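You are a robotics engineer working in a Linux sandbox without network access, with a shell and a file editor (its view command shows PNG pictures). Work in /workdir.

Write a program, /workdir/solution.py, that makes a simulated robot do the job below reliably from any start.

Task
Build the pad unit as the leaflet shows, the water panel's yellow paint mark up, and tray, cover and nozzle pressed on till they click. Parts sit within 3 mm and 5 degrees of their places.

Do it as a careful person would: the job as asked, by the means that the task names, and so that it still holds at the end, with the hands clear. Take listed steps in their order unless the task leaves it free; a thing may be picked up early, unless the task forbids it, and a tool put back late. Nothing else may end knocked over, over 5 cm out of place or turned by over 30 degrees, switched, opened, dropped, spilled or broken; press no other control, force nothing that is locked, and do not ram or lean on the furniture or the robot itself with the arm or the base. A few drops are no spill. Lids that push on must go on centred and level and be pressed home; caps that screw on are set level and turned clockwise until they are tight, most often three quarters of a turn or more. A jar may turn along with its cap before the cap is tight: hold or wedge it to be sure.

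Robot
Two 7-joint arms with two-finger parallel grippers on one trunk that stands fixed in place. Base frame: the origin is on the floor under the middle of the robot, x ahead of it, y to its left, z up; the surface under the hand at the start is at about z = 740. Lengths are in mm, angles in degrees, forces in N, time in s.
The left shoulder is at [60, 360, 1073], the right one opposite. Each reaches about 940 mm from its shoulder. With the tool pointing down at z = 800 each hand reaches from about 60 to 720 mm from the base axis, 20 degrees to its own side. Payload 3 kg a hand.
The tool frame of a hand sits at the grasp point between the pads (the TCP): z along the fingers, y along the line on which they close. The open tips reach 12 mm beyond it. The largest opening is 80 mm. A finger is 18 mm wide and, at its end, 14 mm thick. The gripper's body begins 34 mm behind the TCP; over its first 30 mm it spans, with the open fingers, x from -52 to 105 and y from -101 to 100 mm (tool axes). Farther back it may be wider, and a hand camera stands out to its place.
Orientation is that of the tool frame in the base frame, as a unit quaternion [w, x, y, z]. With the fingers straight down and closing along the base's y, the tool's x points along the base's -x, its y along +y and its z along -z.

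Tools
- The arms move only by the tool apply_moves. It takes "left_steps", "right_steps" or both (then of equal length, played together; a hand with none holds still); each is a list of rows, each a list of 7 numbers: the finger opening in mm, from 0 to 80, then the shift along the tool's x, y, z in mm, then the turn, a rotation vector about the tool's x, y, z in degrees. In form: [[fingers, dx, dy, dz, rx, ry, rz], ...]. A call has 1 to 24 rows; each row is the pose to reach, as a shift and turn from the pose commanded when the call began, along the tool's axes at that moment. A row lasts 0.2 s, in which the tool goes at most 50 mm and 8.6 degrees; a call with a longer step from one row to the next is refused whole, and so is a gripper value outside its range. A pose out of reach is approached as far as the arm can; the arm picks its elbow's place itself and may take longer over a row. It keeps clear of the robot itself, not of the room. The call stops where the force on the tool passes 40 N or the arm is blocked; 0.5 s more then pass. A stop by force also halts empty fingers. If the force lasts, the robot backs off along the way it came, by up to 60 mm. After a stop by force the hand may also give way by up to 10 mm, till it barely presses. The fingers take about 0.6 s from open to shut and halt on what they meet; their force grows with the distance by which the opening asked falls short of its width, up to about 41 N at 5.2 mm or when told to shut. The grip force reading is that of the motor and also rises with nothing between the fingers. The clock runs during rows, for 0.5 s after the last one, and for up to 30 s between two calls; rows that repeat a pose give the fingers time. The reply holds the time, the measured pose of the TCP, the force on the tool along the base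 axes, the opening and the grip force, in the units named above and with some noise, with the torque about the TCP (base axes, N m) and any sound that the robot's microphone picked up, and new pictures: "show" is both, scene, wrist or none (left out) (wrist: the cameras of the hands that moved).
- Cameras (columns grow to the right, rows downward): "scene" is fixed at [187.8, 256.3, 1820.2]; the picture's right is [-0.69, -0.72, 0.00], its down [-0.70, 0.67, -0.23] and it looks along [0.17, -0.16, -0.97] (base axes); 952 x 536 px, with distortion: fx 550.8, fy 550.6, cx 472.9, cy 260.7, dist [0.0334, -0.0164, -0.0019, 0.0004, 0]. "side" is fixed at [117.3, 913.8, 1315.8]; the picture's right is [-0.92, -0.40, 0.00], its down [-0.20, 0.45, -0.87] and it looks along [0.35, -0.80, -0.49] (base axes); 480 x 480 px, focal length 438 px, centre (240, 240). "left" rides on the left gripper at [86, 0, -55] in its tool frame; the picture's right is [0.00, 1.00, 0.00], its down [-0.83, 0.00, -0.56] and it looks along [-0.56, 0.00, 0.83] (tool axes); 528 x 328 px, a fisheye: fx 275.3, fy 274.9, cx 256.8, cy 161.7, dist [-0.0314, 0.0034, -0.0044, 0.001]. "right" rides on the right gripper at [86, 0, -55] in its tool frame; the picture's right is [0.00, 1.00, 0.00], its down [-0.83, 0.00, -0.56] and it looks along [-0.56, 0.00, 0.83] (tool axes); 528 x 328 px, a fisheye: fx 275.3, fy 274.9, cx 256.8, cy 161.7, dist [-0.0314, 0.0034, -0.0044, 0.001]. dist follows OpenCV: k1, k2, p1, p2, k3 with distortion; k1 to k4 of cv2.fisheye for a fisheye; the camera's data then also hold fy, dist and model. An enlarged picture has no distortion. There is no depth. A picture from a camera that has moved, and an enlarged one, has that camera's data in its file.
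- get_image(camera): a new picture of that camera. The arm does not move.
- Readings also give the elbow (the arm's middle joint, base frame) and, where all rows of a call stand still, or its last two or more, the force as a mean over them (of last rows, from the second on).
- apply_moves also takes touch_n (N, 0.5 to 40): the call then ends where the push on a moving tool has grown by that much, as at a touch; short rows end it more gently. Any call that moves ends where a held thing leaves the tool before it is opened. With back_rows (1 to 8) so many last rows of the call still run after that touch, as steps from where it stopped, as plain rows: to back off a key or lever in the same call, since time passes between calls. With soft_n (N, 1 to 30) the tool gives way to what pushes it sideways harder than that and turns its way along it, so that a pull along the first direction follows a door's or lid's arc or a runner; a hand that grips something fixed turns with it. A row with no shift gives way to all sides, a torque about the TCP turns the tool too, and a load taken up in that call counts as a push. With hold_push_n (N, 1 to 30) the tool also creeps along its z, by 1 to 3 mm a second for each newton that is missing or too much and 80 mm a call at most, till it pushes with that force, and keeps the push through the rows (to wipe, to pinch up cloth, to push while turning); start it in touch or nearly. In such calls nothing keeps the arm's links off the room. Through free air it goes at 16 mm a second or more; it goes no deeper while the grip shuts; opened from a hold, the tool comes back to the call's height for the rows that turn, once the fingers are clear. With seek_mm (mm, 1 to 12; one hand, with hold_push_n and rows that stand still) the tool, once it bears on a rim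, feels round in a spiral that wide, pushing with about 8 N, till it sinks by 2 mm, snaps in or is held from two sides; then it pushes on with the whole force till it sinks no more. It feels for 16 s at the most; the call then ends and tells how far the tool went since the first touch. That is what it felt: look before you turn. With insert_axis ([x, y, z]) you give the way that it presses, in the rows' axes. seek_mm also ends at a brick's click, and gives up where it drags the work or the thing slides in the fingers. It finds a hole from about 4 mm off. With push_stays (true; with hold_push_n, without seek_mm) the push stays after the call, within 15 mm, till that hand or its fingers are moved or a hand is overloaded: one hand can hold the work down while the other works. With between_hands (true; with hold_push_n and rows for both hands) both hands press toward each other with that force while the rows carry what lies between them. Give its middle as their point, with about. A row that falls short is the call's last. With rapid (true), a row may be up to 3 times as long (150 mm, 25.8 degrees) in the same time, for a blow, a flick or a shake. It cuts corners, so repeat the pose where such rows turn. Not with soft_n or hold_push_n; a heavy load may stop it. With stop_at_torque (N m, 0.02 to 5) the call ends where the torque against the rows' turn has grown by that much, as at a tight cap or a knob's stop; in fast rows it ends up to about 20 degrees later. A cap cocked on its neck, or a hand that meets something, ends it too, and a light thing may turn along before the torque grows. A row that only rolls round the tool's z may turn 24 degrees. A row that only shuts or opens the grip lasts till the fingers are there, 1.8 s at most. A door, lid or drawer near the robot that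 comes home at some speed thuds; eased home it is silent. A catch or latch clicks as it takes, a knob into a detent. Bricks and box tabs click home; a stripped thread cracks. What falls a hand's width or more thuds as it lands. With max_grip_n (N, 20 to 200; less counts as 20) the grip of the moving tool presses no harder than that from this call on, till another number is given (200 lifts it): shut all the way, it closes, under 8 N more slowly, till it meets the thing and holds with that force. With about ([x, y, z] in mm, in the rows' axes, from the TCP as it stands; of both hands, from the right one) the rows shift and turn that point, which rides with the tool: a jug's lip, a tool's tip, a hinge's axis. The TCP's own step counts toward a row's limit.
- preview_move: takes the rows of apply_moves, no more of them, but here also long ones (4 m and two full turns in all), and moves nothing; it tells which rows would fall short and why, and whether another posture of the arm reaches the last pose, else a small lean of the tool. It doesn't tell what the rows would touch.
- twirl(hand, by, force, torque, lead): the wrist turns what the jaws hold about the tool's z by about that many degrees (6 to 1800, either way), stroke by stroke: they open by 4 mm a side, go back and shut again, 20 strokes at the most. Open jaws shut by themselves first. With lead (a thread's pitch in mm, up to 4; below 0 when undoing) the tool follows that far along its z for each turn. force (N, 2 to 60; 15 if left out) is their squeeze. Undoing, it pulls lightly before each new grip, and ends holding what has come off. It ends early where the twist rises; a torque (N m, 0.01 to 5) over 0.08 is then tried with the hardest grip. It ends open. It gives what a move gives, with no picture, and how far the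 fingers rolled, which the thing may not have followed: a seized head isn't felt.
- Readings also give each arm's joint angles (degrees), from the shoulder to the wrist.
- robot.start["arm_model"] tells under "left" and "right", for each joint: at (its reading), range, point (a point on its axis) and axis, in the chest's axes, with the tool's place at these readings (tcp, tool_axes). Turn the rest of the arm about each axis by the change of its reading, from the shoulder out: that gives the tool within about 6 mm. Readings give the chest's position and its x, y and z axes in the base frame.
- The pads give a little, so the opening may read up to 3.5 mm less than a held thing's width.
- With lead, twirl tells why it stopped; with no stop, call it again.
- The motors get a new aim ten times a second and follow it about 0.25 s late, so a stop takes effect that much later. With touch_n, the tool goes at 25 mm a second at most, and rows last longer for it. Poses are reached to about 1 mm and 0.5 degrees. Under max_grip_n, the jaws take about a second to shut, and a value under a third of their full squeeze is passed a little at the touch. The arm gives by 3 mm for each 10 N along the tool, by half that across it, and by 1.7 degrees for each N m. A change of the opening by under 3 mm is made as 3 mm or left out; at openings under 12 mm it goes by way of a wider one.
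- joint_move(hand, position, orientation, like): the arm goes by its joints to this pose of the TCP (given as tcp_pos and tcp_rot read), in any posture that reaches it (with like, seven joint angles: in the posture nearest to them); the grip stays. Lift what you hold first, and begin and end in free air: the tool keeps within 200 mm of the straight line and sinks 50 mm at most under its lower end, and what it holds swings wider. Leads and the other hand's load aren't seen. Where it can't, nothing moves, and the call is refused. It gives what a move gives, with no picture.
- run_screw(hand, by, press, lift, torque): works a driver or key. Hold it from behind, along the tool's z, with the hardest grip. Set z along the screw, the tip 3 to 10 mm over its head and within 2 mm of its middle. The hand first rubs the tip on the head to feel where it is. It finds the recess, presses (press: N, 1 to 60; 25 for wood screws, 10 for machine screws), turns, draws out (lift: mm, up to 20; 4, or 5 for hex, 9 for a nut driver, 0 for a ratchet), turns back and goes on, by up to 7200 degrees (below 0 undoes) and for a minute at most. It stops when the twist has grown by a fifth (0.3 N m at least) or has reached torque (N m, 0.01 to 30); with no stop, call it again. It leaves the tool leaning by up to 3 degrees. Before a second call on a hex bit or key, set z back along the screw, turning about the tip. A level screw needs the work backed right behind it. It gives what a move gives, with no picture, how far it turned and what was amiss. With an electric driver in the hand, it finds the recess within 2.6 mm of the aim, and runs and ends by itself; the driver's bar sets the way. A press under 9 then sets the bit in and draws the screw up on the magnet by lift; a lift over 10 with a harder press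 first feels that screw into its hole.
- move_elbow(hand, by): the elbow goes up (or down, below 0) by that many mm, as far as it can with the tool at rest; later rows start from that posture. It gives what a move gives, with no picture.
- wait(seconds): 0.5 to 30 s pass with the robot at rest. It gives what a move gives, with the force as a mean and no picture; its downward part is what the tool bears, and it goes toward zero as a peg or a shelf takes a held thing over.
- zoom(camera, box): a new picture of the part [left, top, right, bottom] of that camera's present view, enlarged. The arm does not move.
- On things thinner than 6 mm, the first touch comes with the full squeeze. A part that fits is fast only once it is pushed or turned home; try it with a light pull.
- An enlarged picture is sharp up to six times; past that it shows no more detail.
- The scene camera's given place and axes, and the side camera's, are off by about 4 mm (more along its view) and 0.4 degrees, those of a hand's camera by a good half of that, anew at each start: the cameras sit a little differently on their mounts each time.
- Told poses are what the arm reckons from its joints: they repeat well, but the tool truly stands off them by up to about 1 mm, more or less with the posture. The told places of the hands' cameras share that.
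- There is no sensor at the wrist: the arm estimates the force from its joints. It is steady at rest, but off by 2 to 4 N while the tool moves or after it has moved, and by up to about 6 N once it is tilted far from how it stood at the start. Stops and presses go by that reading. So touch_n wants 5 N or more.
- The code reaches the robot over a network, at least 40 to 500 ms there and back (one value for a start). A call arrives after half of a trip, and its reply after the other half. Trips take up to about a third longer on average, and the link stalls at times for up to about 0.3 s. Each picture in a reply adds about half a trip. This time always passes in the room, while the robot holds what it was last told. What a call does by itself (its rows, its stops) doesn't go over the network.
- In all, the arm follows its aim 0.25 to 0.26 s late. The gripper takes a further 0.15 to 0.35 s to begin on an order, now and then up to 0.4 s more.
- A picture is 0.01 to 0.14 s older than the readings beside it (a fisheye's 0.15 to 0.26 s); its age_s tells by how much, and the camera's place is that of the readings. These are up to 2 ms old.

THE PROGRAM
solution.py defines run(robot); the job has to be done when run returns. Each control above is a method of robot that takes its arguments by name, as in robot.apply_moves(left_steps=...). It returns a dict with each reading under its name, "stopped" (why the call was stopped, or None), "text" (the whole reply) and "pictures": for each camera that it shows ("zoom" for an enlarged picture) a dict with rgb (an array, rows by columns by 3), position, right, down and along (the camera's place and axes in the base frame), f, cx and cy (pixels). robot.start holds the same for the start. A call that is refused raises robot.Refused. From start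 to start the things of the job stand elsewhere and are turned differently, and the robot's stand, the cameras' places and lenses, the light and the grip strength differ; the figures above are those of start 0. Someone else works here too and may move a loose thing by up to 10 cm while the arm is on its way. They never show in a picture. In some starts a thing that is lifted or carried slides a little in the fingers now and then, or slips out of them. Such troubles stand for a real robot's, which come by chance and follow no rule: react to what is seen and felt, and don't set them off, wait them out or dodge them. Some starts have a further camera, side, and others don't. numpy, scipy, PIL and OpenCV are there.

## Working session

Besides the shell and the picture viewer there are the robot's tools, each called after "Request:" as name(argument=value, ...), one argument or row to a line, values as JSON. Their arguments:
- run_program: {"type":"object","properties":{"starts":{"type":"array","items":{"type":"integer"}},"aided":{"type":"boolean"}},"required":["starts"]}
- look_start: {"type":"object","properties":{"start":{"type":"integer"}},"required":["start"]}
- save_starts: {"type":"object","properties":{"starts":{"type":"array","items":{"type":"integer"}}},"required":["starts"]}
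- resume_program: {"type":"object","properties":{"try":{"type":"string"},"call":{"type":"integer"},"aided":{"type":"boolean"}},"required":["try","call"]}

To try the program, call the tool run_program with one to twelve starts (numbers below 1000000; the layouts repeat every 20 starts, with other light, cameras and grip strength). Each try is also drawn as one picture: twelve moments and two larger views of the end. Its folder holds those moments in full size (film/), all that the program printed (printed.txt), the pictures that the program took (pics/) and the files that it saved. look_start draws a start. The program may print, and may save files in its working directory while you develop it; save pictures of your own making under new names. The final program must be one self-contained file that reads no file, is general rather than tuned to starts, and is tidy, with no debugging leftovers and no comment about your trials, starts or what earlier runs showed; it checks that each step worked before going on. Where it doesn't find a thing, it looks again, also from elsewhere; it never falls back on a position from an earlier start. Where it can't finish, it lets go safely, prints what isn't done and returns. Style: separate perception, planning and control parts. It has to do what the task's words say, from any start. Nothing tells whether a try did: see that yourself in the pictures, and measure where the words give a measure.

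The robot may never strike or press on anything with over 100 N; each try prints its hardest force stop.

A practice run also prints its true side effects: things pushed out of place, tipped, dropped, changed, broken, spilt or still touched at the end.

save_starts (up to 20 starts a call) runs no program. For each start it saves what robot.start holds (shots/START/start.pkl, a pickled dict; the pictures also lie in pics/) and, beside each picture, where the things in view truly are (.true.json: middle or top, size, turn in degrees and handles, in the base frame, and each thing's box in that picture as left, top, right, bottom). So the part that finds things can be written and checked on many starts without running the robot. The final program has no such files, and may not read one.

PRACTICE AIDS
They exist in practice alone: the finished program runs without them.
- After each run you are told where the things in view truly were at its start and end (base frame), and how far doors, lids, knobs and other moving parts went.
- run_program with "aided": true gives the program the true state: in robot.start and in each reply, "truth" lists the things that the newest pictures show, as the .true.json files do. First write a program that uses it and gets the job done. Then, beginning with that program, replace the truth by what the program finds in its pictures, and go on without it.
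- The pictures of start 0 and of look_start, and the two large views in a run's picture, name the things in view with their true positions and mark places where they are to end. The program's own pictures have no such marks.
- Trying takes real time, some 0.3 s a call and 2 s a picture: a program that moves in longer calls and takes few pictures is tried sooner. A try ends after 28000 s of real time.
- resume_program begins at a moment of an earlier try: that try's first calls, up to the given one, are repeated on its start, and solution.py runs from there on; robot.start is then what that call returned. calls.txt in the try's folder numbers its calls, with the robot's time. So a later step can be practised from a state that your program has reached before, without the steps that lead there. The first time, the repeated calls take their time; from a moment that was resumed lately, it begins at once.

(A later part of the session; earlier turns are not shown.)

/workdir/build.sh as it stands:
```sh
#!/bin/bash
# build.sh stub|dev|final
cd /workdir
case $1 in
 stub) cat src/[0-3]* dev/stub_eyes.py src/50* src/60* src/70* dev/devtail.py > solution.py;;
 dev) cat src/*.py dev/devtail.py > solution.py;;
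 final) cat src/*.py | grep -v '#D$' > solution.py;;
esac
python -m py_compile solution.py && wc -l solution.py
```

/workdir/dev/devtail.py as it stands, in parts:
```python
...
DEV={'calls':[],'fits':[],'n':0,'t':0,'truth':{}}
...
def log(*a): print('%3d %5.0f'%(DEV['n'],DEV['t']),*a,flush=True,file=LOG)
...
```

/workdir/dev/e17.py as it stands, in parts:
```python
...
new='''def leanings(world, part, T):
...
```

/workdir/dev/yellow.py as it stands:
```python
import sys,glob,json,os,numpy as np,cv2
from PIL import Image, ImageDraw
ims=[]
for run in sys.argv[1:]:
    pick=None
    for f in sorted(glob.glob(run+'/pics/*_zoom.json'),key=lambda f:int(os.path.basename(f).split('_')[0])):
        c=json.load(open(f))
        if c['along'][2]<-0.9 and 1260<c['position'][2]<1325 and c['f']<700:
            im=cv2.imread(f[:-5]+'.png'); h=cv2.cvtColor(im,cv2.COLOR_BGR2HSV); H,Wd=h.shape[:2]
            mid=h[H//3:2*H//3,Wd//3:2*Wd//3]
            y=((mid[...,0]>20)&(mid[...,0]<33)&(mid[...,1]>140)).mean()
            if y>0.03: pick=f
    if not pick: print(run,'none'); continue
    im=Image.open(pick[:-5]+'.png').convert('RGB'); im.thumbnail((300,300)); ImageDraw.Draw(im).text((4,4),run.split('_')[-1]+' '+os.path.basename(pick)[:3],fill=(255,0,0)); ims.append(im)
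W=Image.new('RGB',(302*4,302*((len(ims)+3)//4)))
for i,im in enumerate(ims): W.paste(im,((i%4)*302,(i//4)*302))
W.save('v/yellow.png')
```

```bash
cd /workdir && ./build.sh final && python dev/unused.py; awk 'length>120' solution.py | head; python -m py_compile solution.py && echo ok; grep -c "#D\|DEV\|dev_\| log(" solution.py; cp solution.py /tmp/solution_final_064.py; diff /tmp/solution_final_063.py solution.py
```

```text
2657 solution.py
undefined set()
ok
0
544a545
>     rolls: bool = False           # if dropped, it may roll a long way
597c598
<                 depth=9, play=(1, 1), grasps=grasps, spare_grasps=spare)
---
>                 depth=9, play=(1, 1), rolls=True, grasps=grasps, spare_grasps=spare)
660c661
<                 depth=16, clicks=True, grasps=grasps, spare_grasps=spare, pushes=pushes)
---
>                 depth=16, clicks=True, rolls=True, grasps=grasps, spare_grasps=spare, pushes=pushes)
1835c1836,1837
<         """Places on the board with room about them, from which the part is easily mounted."""
---
>         """Places on the board with room about them, from which the part is easily mounted. One that rolls
>         needs that room toward the bench's front edge too."""
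1842a1845,1846
>         if part.rolls:
>             room = np.minimum(room, apply(inv(self.world.board), places[:, :3, 3])[:, 0] + BOARD_SIZE[0] - 10)
```

Request:
run_program(
  starts=[205,206,207,208,209,210,211,212,213,214,215,216],
)

```text
start 205: the program ran to its end; ended at 724 s after 441 calls; force stops 0; side effects: none; picture: runs/064_start205/film.png
truly, at the start (base frame, mm): drain strainer middle [414.0, -208.0, 764.0], turned 7.0 degrees; short pad frame middle [479.0, 307.0, 780.0], turned -90.0 degrees; small water panel middle [480.0, -330.0, 878.0], turned -64.0 degrees; black water tray middle [349.0, -38.0, 777.0], turned 102.0 degrees; splash cover middle [505.0, 307.0, 765.0], turned 0.0 degrees; feed nozzle middle [369.0, -264.0, 762.0], turned -73.0 degrees; pad leaflet middle [832.0, 147.0, 873.0], turned -99.0 degrees; drain base middle [540.0, -15.0, 804.0], turned -90.0 degrees; pad kit board middle [480.0, 30.0, 761.0], turned -90.0 degrees; blue work t-shirt middle [708.0, -508.0, 788.0], its own corners (two of the hem, then the upper outer ends) [[699.0, -415.0, 749.0], [727.0, -518.0, 746.0], [578.0, -427.0, 756.0], [767.0, -439.0, 745.0]], the middle of its top edge [676.0, -617.0, 749.0], 12% lying open; white laundry tote middle [685.0, -516.0, 777.0], turned -180.0 degrees
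truly, at the end (base frame, mm): drain strainer middle [539.0, -14.0, 770.0], turned 58.0 degrees; short pad frame middle [539.0, -13.0, 933.0], turned -90.0 degrees; small water panel middle [539.0, -14.0, 938.0], turned -90.0 degrees; black water tray middle [539.0, -13.0, 1065.0], turned -90.0 degrees; splash cover middle [539.0, -13.0, 1096.0], turned -90.0 degrees; feed nozzle middle [539.0, -13.0, 1117.0], turned 90.0 degrees
The pad unit is built.

start 206: the program ran to its end; ended at 687 s after 459 calls; force stops 0; side effects: none; picture: runs/064_start206/film.png
truly, at the start (base frame, mm): drain strainer middle [298.0, -209.0, 764.0], turned -23.0 degrees; short pad frame middle [429.0, 357.0, 780.0], turned -90.0 degrees; small water panel middle [430.0, -280.0, 878.0], turned -40.0 degrees; black water tray middle [330.0, 35.0, 777.0], turned -90.0 degrees; splash cover middle [455.0, 357.0, 765.0], turned 0.0 degrees; feed nozzle middle [393.0, -139.0, 762.0], turned 38.0 degrees; pad leaflet middle [725.0, 214.0, 873.0], turned -93.0 degrees; drain base middle [490.0, 35.0, 804.0], turned -90.0 degrees; blue work t-shirt middle [658.0, -458.0, 788.0], its own corners (two of the hem, then the upper outer ends) [[649.0, -365.0, 749.0], [677.0, -469.0, 746.0], [528.0, -378.0, 756.0], [717.0, -389.0, 745.0]], the middle of its top edge [625.0, -567.0, 749.0], 12% lying open; white laundry tote middle [635.0, -466.0, 777.0], turned -180.0 degrees; pad kit board middle [430.0, 80.0, 761.0], turned -90.0 degrees
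truly, at the end (base frame, mm): drain strainer middle [491.0, 35.0, 770.0], turned -17.0 degrees; short pad frame middle [491.0, 35.0, 933.0], turned -90.0 degrees; small water panel middle [491.0, 35.0, 938.0], turned 90.0 degrees; black water tray middle [491.0, 35.0, 1065.0], turned -90.0 degrees; splash cover middle [491.0, 35.0, 1096.0], turned -90.0 degrees; feed nozzle middle [491.0, 35.0, 1117.0], turned 90.0 degrees
The pad unit is built.

start 207: the program ran to its end; ended at 584 s after 464 calls; force stops 0; side effects: none; picture: runs/064_start207/film.png
truly, at the start (base frame, mm): drain strainer middle [464.0, -275.0, 764.0], turned -105.0 degrees; short pad frame middle [529.0, 257.0, 780.0], turned -90.0 degrees; small water panel middle [530.0, -380.0, 878.0], turned -31.0 degrees; black water tray middle [430.0, -65.0, 777.0], turned -90.0 degrees; splash cover middle [555.0, 257.0, 765.0], turned 0.0 degrees; feed nozzle middle [560.0, -312.0, 762.0], turned -16.0 degrees; drain base middle [590.0, -65.0, 804.0], turned -90.0 degrees; pad kit board middle [530.0, -20.0, 761.0], turned -90.0 degrees; pad leaflet middle [848.0, 132.0, 873.0], turned -99.0 degrees
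truly, at the end (base frame, mm): drain strainer middle [589.0, -65.0, 770.0], turned -83.0 degrees; short pad frame middle [590.0, -64.0, 933.0], turned -90.0 degrees; small water panel middle [591.0, -64.0, 938.0], turned -90.0 degrees; black water tray middle [590.0, -64.0, 1065.0], turned -90.0 degrees; splash cover middle [590.0, -64.0, 1096.0], turned -90.0 degrees; feed nozzle middle [590.0, -64.0, 1117.0], turned 90.0 degrees
The pad unit is built.

start 208: the program ran to its end; ended at 733 s after 481 calls; force stops 0; side effects: none; picture: runs/064_start208/film.png
truly, at the start (base frame, mm): drain strainer middle [564.0, -323.0, 764.0], turned 104.0 degrees; short pad frame middle [529.0, 257.0, 780.0], turned -90.0 degrees; small water panel middle [530.0, -380.0, 878.0], turned -34.0 degrees; black water tray middle [430.0, -65.0, 777.0], turned -90.0 degrees; splash cover middle [555.0, 257.0, 765.0], turned 0.0 degrees; feed nozzle middle [473.0, -232.0, 762.0], turned 66.0 degrees; drain base middle [590.0, -65.0, 804.0], turned -90.0 degrees; pad kit board middle [530.0, -20.0, 761.0], turned -90.0 degrees; pad leaflet middle [840.0, 179.0, 873.0], turned -97.0 degrees; blue work t-shirt middle [758.0, -558.0, 788.0], its own corners (two of the hem, then the upper outer ends) [[749.0, -464.0, 749.0], [777.0, -568.0, 746.0], [628.0, -477.0, 756.0], [817.0, -489.0, 745.0]], the middle of its top edge [726.0, -667.0, 749.0], 12% lying open; white laundry tote middle [735.0, -566.0, 777.0], turned -180.0 degrees
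truly, at the end (base frame, mm): drain strainer middle [591.0, -65.0, 770.0], turned 162.0 degrees; short pad frame middle [590.0, -66.0, 933.0], turned -90.0 degrees; small water panel middle [590.0, -66.0, 938.0], turned -90.0 degrees; black water tray middle [590.0, -66.0, 1065.0], turned -90.0 degrees; splash cover middle [590.0, -66.0, 1096.0], turned -90.0 degrees; feed nozzle middle [591.0, -66.0, 1117.0], turned 90.0 degrees
The pad unit is built.

start 209: the program ran to its end; ended at 630 s after 471 calls; force stops 0; side effects: none; picture: runs/064_start209/film.png
truly, at the start (base frame, mm): drain strainer middle [468.0, -330.0, 764.0], turned -101.0 degrees; short pad frame middle [429.0, 207.0, 780.0], turned -90.0 degrees; small water panel middle [430.0, -430.0, 878.0], turned -29.0 degrees; black water tray middle [370.0, -82.0, 777.0], turned 95.0 degrees; splash cover middle [455.0, 207.0, 765.0], turned 0.0 degrees; feed nozzle middle [316.0, -275.0, 762.0], turned 12.0 degrees; drain base middle [490.0, -115.0, 804.0], turned -90.0 degrees; pad kit board middle [430.0, -70.0, 761.0], turned -90.0 degrees
truly, at the end (base frame, mm): drain strainer middle [491.0, -115.0, 770.0], turned -53.0 degrees; short pad frame middle [490.0, -114.0, 933.0], turned -90.0 degrees; small water panel middle [490.0, -116.0, 938.0], turned -90.0 degrees; black water tray middle [490.0, -114.0, 1065.0], turned -90.0 degrees; splash cover middle [490.0, -114.0, 1096.0], turned -90.0 degrees; feed nozzle middle [490.0, -114.0, 1117.0], turned 89.0 degrees
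The pad unit is built.

start 210: the program ran to its end; ended at 696 s after 519 calls; force stops 0; side effects: none; picture: runs/064_start210/film.png
truly, at the start (base frame, mm): drain strainer middle [514.0, -214.0, 764.0], turned 37.0 degrees; short pad frame middle [579.0, 307.0, 780.0], turned -90.0 degrees; small water panel middle [580.0, -330.0, 878.0], turned -32.0 degrees; black water tray middle [480.0, -15.0, 777.0], turned -90.0 degrees; splash cover middle [605.0, 307.0, 765.0], turned 0.0 degrees; feed nozzle middle [600.0, -259.0, 762.0], turned -70.0 degrees; drain base middle [640.0, -15.0, 804.0], turned -90.0 degrees; pad kit board middle [580.0, 30.0, 761.0], turned -90.0 degrees
truly, at the end (base frame, mm): drain strainer middle [639.0, -14.0, 770.0], turned 64.0 degrees; short pad frame middle [639.0, -15.0, 933.0], turned -90.0 degrees; small water panel middle [638.0, -16.0, 938.0], turned -90.0 degrees; black water tray middle [639.0, -15.0, 1065.0], turned -90.0 degrees; splash cover middle [639.0, -15.0, 1096.0], turned -90.0 degrees; feed nozzle middle [639.0, -15.0, 1117.0], turned 90.0 degrees
Trouble: the nozzle slipped out of the fingers.
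Trouble: the nozzle slipped out of the fingers.
Trouble: the nozzle slipped out of the fingers.
The pad unit is built.

start 211: the program ran to its end; ended at 757 s after 538 calls; force stops 0; side effects: none; picture: runs/064_start211/film.png
truly, at the start (base frame, mm): drain strainer middle [349.0, -269.0, 764.0], turned 159.0 degrees; short pad frame middle [429.0, 307.0, 780.0], turned -90.0 degrees; small water panel middle [430.0, -330.0, 878.0], turned -41.0 degrees; black water tray middle [330.0, -15.0, 777.0], turned -90.0 degrees; splash cover middle [455.0, 307.0, 765.0], turned 0.0 degrees; feed nozzle middle [374.0, -218.0, 762.0], turned 16.0 degrees; pad leaflet middle [781.0, 225.0, 873.0], turned -93.0 degrees; drain base middle [490.0, -15.0, 804.0], turned -90.0 degrees; blue work t-shirt middle [658.0, -508.0, 788.0], its own corners (two of the hem, then the upper outer ends) [[649.0, -415.0, 749.0], [677.0, -519.0, 746.0], [528.0, -428.0, 756.0], [717.0, -439.0, 745.0]], the middle of its top edge [625.0, -617.0, 749.0], 12% lying open; white laundry tote middle [635.0, -516.0, 777.0], turned -180.0 degrees; pad kit board middle [430.0, 30.0, 761.0], turned -90.0 degrees; red plug middle [524.0, 488.0, 747.0], turned -90.0 degrees
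truly, at the end (base frame, mm): drain strainer middle [490.0, -15.0, 770.0], turned -136.0 degrees; short pad frame middle [490.0, -14.0, 933.0], turned -90.0 degrees; small water panel middle [490.0, -13.0, 938.0], turned 90.0 degrees; black water tray middle [490.0, -14.0, 1065.0], turned -90.0 degrees; splash cover middle [490.0, -14.0, 1096.0], turned -90.0 degrees; feed nozzle middle [490.0, -13.0, 1117.0], turned 90.0 degrees
Trouble: the panel did not sit well.
The pad unit is built.

start 212: the program ran to its end; ended at 684 s after 477 calls; force stops 0; side effects: none; picture: runs/064_start212/film.png
truly, at the start (base frame, mm): drain strainer middle [308.0, -264.0, 764.0], turned 61.0 degrees; short pad frame middle [429.0, 257.0, 780.0], turned -90.0 degrees; small water panel middle [430.0, -380.0, 878.0], turned -33.0 degrees; black water tray middle [330.0, -65.0, 777.0], turned -90.0 degrees; splash cover middle [455.0, 257.0, 765.0], turned 0.0 degrees; feed nozzle middle [462.0, -297.0, 762.0], turned 7.0 degrees; pad leaflet middle [803.0, 135.0, 873.0], turned -96.0 degrees; blue work t-shirt middle [658.0, -558.0, 788.0], its own corners (two of the hem, then the upper outer ends) [[649.0, -465.0, 749.0], [677.0, -568.0, 746.0], [528.0, -477.0, 756.0], [717.0, -489.0, 745.0]], the middle of its top edge [626.0, -667.0, 749.0], 12% lying open; white laundry tote middle [635.0, -566.0, 777.0], turned -180.0 degrees; drain base middle [490.0, -65.0, 804.0], turned -90.0 degrees
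truly, at the end (base frame, mm): drain strainer middle [490.0, -66.0, 770.0], turned 122.0 degrees; short pad frame middle [491.0, -65.0, 933.0], turned -90.0 degrees; small water panel middle [492.0, -66.0, 938.0], turned -90.0 degrees; black water tray middle [491.0, -65.0, 1065.0], turned -90.0 degrees; splash cover middle [491.0, -65.0, 1096.0], turned -90.0 degrees; feed nozzle middle [491.0, -65.0, 1117.0], turned 90.0 degrees
Trouble: the fingers closed to 21 mm on the nozzle.
The pad unit is built.

start 213: the program ran to its end; ended at 594 s after 459 calls; force stops 0; side effects: none; picture: runs/064_start213/film.png
truly, at the start (base frame, mm): drain strainer middle [321.0, -253.0, 764.0], turned 105.0 degrees; short pad frame middle [429.0, 307.0, 780.0], turned -90.0 degrees; small water panel middle [430.0, -330.0, 878.0], turned -36.0 degrees; black water tray middle [326.0, -59.0, 777.0], turned -71.0 degrees; splash cover middle [455.0, 307.0, 765.0], turned 0.0 degrees; feed nozzle middle [460.0, -272.0, 762.0], turned 175.0 degrees; pad leaflet middle [788.0, 200.0, 873.0], turned -79.0 degrees; drain base middle [490.0, -15.0, 804.0], turned -90.0 degrees; blue work t-shirt middle [658.0, -508.0, 788.0], its own corners (two of the hem, then the upper outer ends) [[649.0, -415.0, 749.0], [677.0, -519.0, 746.0], [528.0, -428.0, 756.0], [717.0, -439.0, 745.0]], the middle of its top edge [625.0, -617.0, 749.0], 12% lying open; white laundry tote middle [635.0, -516.0, 777.0], turned -180.0 degrees; pad kit board middle [430.0, 30.0, 761.0], turned -90.0 degrees
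truly, at the end (base frame, mm): drain strainer middle [490.0, -15.0, 770.0], turned 145.0 degrees; short pad frame middle [491.0, -14.0, 933.0], turned -90.0 degrees; small water panel middle [490.0, -14.0, 938.0], turned 90.0 degrees; black water tray middle [491.0, -14.0, 1065.0], turned -90.0 degrees; splash cover middle [491.0, -14.0, 1096.0], turned -90.0 degrees; feed nozzle middle [491.0, -14.0, 1117.0], turned 90.0 degrees
The pad unit is built.

start 214: the program ran to its end; ended at 593 s after 492 calls; force stops 0; side effects: none; picture: runs/064_start214/film.png
truly, at the start (base frame, mm): drain strainer middle [501.0, -175.0, 764.0], turned 177.0 degrees; short pad frame middle [529.0, 307.0, 780.0], turned -90.0 degrees; small water panel middle [530.0, -330.0, 878.0], turned -33.0 degrees; black water tray middle [414.0, -68.0, 777.0], turned -85.0 degrees; splash cover middle [555.0, 307.0, 765.0], turned 0.0 degrees; feed nozzle middle [574.0, -202.0, 762.0], turned -98.0 degrees; drain base middle [590.0, -15.0, 804.0], turned -90.0 degrees; pad leaflet middle [909.0, 163.0, 873.0], turned -95.0 degrees; blue work t-shirt middle [758.0, -508.0, 788.0], its own corners (two of the hem, then the upper outer ends) [[749.0, -414.0, 749.0], [777.0, -518.0, 746.0], [628.0, -427.0, 756.0], [817.0, -439.0, 745.0]], the middle of its top edge [726.0, -617.0, 749.0], 12% lying open; pad kit board middle [530.0, 30.0, 761.0], turned -90.0 degrees; white laundry tote middle [735.0, -516.0, 777.0], turned -180.0 degrees
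truly, at the end (base frame, mm): drain strainer middle [591.0, -15.0, 770.0], turned 175.0 degrees; short pad frame middle [591.0, -13.0, 933.0], turned -90.0 degrees; small water panel middle [590.0, -15.0, 938.0], turned -90.0 degrees; black water tray middle [591.0, -13.0, 1065.0], turned -90.0 degrees; splash cover middle [591.0, -13.0, 1096.0], turned -89.0 degrees; feed nozzle middle [591.0, -13.0, 1117.0], turned -150.0 degrees
Trouble: there is no room to grasp the strainer.
Trouble: the nozzle slipped out of the fingers.
The pad unit is built.

start 215: the program ran to its end; ended at 560 s after 444 calls; force stops 0; side effects: none; picture: runs/064_start215/film.png
truly, at the start (base frame, mm): drain strainer middle [408.0, -252.0, 764.0], turned -25.0 degrees; short pad frame middle [529.0, 257.0, 780.0], turned -90.0 degrees; small water panel middle [530.0, -380.0, 878.0], turned -32.0 degrees; black water tray middle [430.0, -65.0, 777.0], turned -90.0 degrees; splash cover middle [555.0, 257.0, 765.0], turned 0.0 degrees; feed nozzle middle [580.0, -328.0, 762.0], turned -147.0 degrees; drain base middle [590.0, -65.0, 804.0], turned -90.0 degrees; pad kit board middle [530.0, -20.0, 761.0], turned -90.0 degrees
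truly, at the end (base frame, mm): drain strainer middle [591.0, -65.0, 770.0], turned 21.0 degrees; short pad frame middle [590.0, -65.0, 933.0], turned -90.0 degrees; small water panel middle [590.0, -65.0, 938.0], turned -90.0 degrees; black water tray middle [590.0, -65.0, 1065.0], turned -90.0 degrees; splash cover middle [590.0, -65.0, 1096.0], turned -90.0 degrees; feed nozzle middle [590.0, -65.0, 1117.0], turned 90.0 degrees
The pad unit is built.

start 216: the program ran to its end; ended at 852 s after 533 calls; force stops 0; side effects: none; picture: runs/064_start216/film.png
truly, at the start (base frame, mm): drain strainer middle [364.0, -120.0, 764.0], turned 161.0 degrees; short pad frame middle [429.0, 407.0, 780.0], turned -90.0 degrees; small water panel middle [430.0, -230.0, 878.0], turned -32.0 degrees; black water tray middle [330.0, 85.0, 777.0], turned -90.0 degrees; splash cover middle [455.0, 407.0, 765.0], turned 0.0 degrees; feed nozzle middle [457.0, -180.0, 762.0], turned 69.0 degrees; pad leaflet middle [766.0, 297.0, 873.0], turned -99.0 degrees; blue work t-shirt middle [658.0, -408.0, 788.0], its own corners (two of the hem, then the upper outer ends) [[649.0, -315.0, 749.0], [677.0, -418.0, 746.0], [528.0, -327.0, 756.0], [717.0, -339.0, 745.0]], the middle of its top edge [626.0, -517.0, 749.0], 12% lying open; drain base middle [490.0, 85.0, 804.0], turned -90.0 degrees; white laundry tote middle [635.0, -416.0, 777.0], turned -180.0 degrees; pad kit board middle [430.0, 130.0, 761.0], turned -90.0 degrees
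truly, at the end (base frame, mm): drain strainer middle [490.0, 86.0, 770.0], turned -165.0 degrees; short pad frame middle [490.0, 86.0, 933.0], turned -90.0 degrees; small water panel middle [490.0, 86.0, 938.0], turned -90.0 degrees; black water tray middle [490.0, 86.0, 1065.0], turned -90.0 degrees; splash cover middle [490.0, 86.0, 1096.0], turned -90.0 degrees; feed nozzle middle [490.0, 86.0, 1117.0], turned 90.0 degrees
Trouble: the panel did not sit well.
Trouble: the cover is no longer where it was.
The pad unit is built.
```

```bash
cd /workdir && export OMP_NUM_THREADS=1 && python dev/yellow.py runs/064_start*; python - <<'E'
from PIL import Image, ImageDraw
import glob
fs=sorted(glob.glob('runs/064_start*/film.png'))
W=Image.new('RGB',(4*400,3*225))
for i,f in enumerate(fs):
    im=Image.open(f).convert('RGB').crop((0,620,640,980)).resize((400,225)); ImageDraw.Draw(im).text((4,4),f.split('/')[1],fill=(255,0,0)); W.paste(im,((i%4)*400,(i//4)*225))
W.save('v/ends064.png')
E
cmp solution.py runs/064_start216/solution.py && echo same; grep -n -i "start [0-9]\|trial\|earlier run\|open(\|pickle\|imwrite\|truth" solution.py | head; sed -n 1,37p solution.py
```

```text
same
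1074:            trial = world.copy()
1075:            trial.correct(error)
1076:            trial.covariance = (left + left.T) / 2
1078:            fits.append(Fit(trial, support, evidence, error, 4 * left + 0.03 * last.reach))
1108:        trial = world.copy()
1109:        trial.loosen([part], scale * motion, frame)
1110:        result = explain(trial, pictures, [part, *others])
1152:    trial, eye = world.copy(), view[:3, 3]
1153:    trial.place("trial camera", view, spread(1, 0.2))
1154:    known = np.zeros_like(trial.covariance)
"""Builds the pad unit in the leaflet's order: strainer, frame, water panel, tray, cover, nozzle.

The file holds, in this order: geometry, the models of the kit and the robot, perception,
planning, control, and the steps of the job.
"""

import heapq
import itertools
from contextlib import suppress
from dataclasses import dataclass, field, replace

import cv2
import numpy as np
from scipy import ndimage
from scipy.spatial.transform import Rotation


class Trouble(Exception):
    """Something did not go as it should; the step is begun afresh."""


class Slip(Trouble):
    """A part has slipped out of the fingers."""

    def __init__(self, part):
        super().__init__(f"the {part.name} slipped out of the fingers")
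        self.part = part


class Knock(Trouble):
    """An arm has run into something on what was taken for a free way."""


class Refusal(Trouble):
    """A move cannot be made, and nothing has been touched."""
```

View /workdir/v/yellow.png

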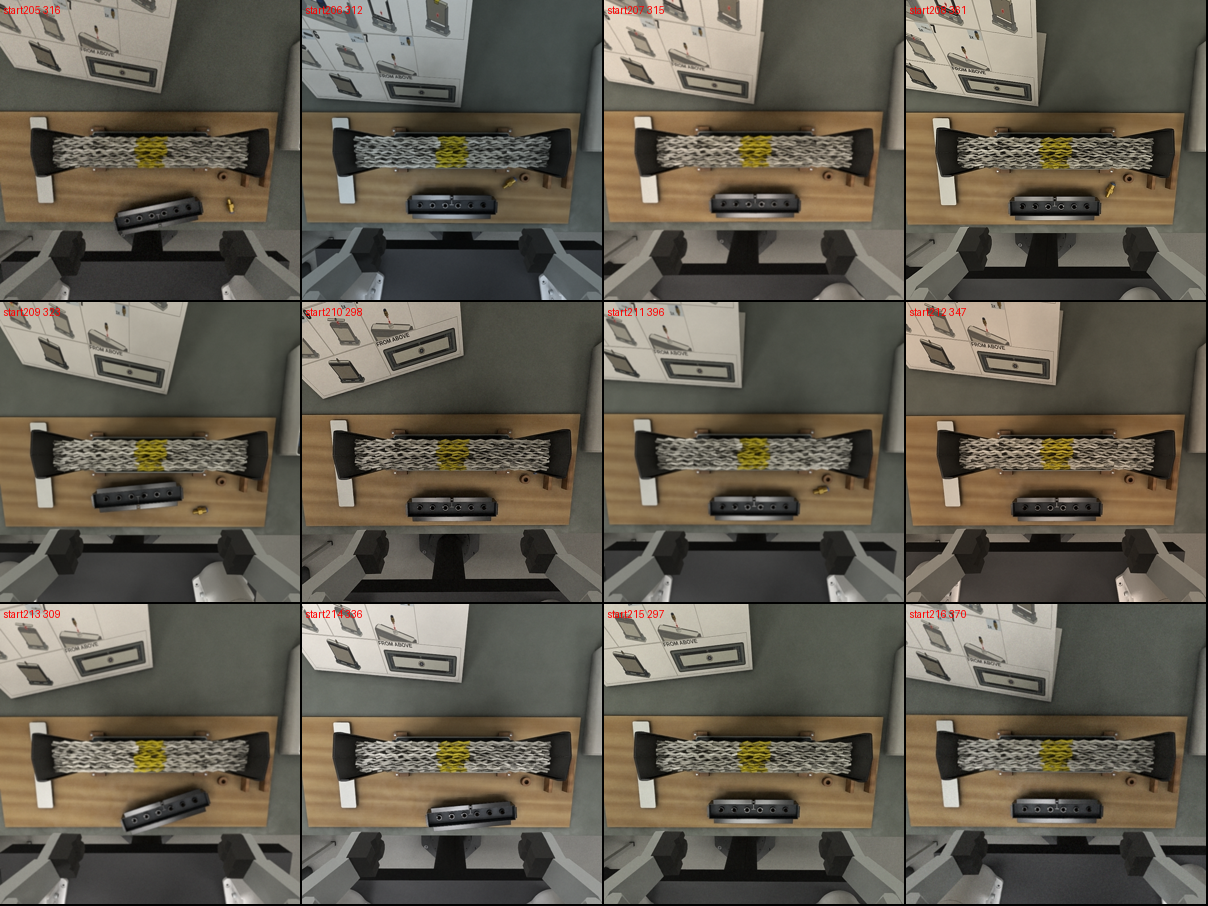

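View /workdir/v/ends064.png

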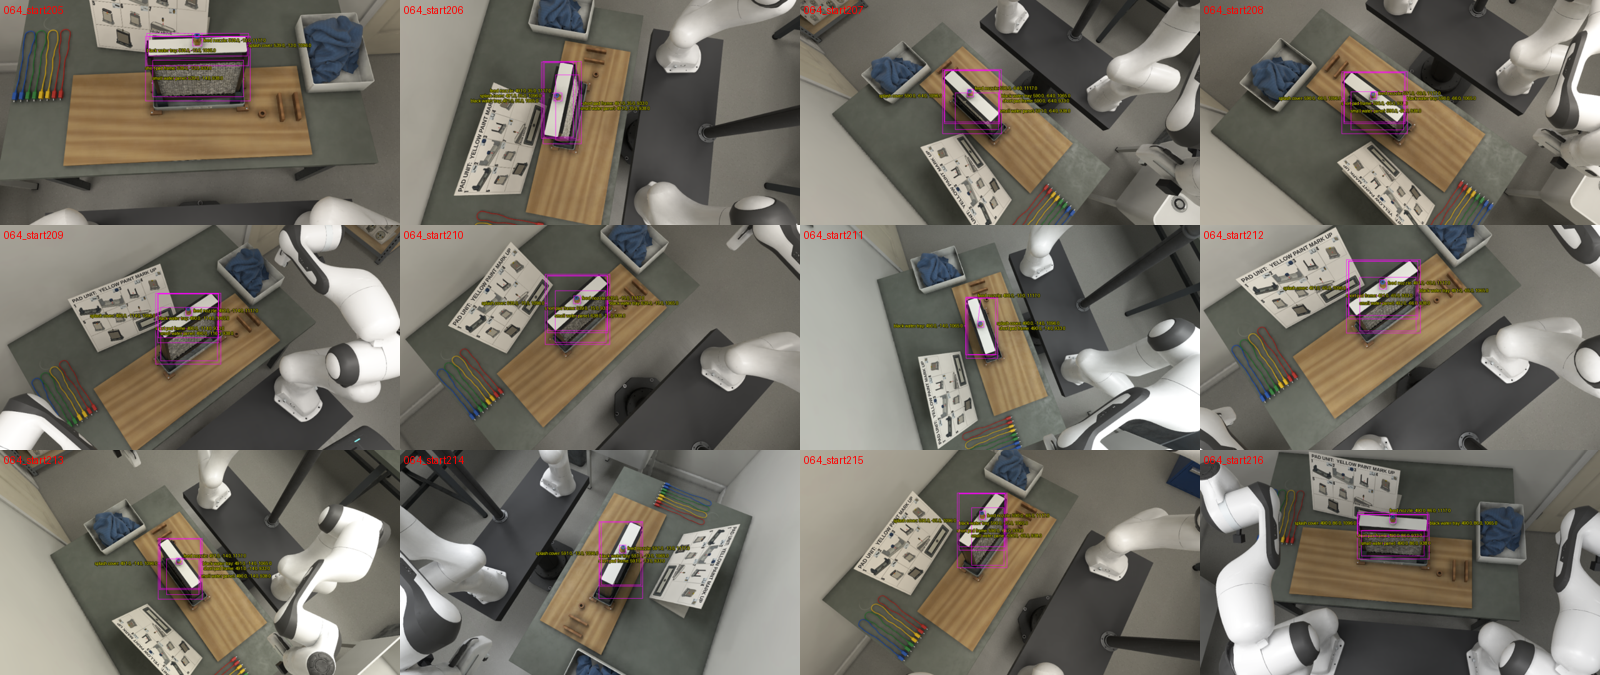

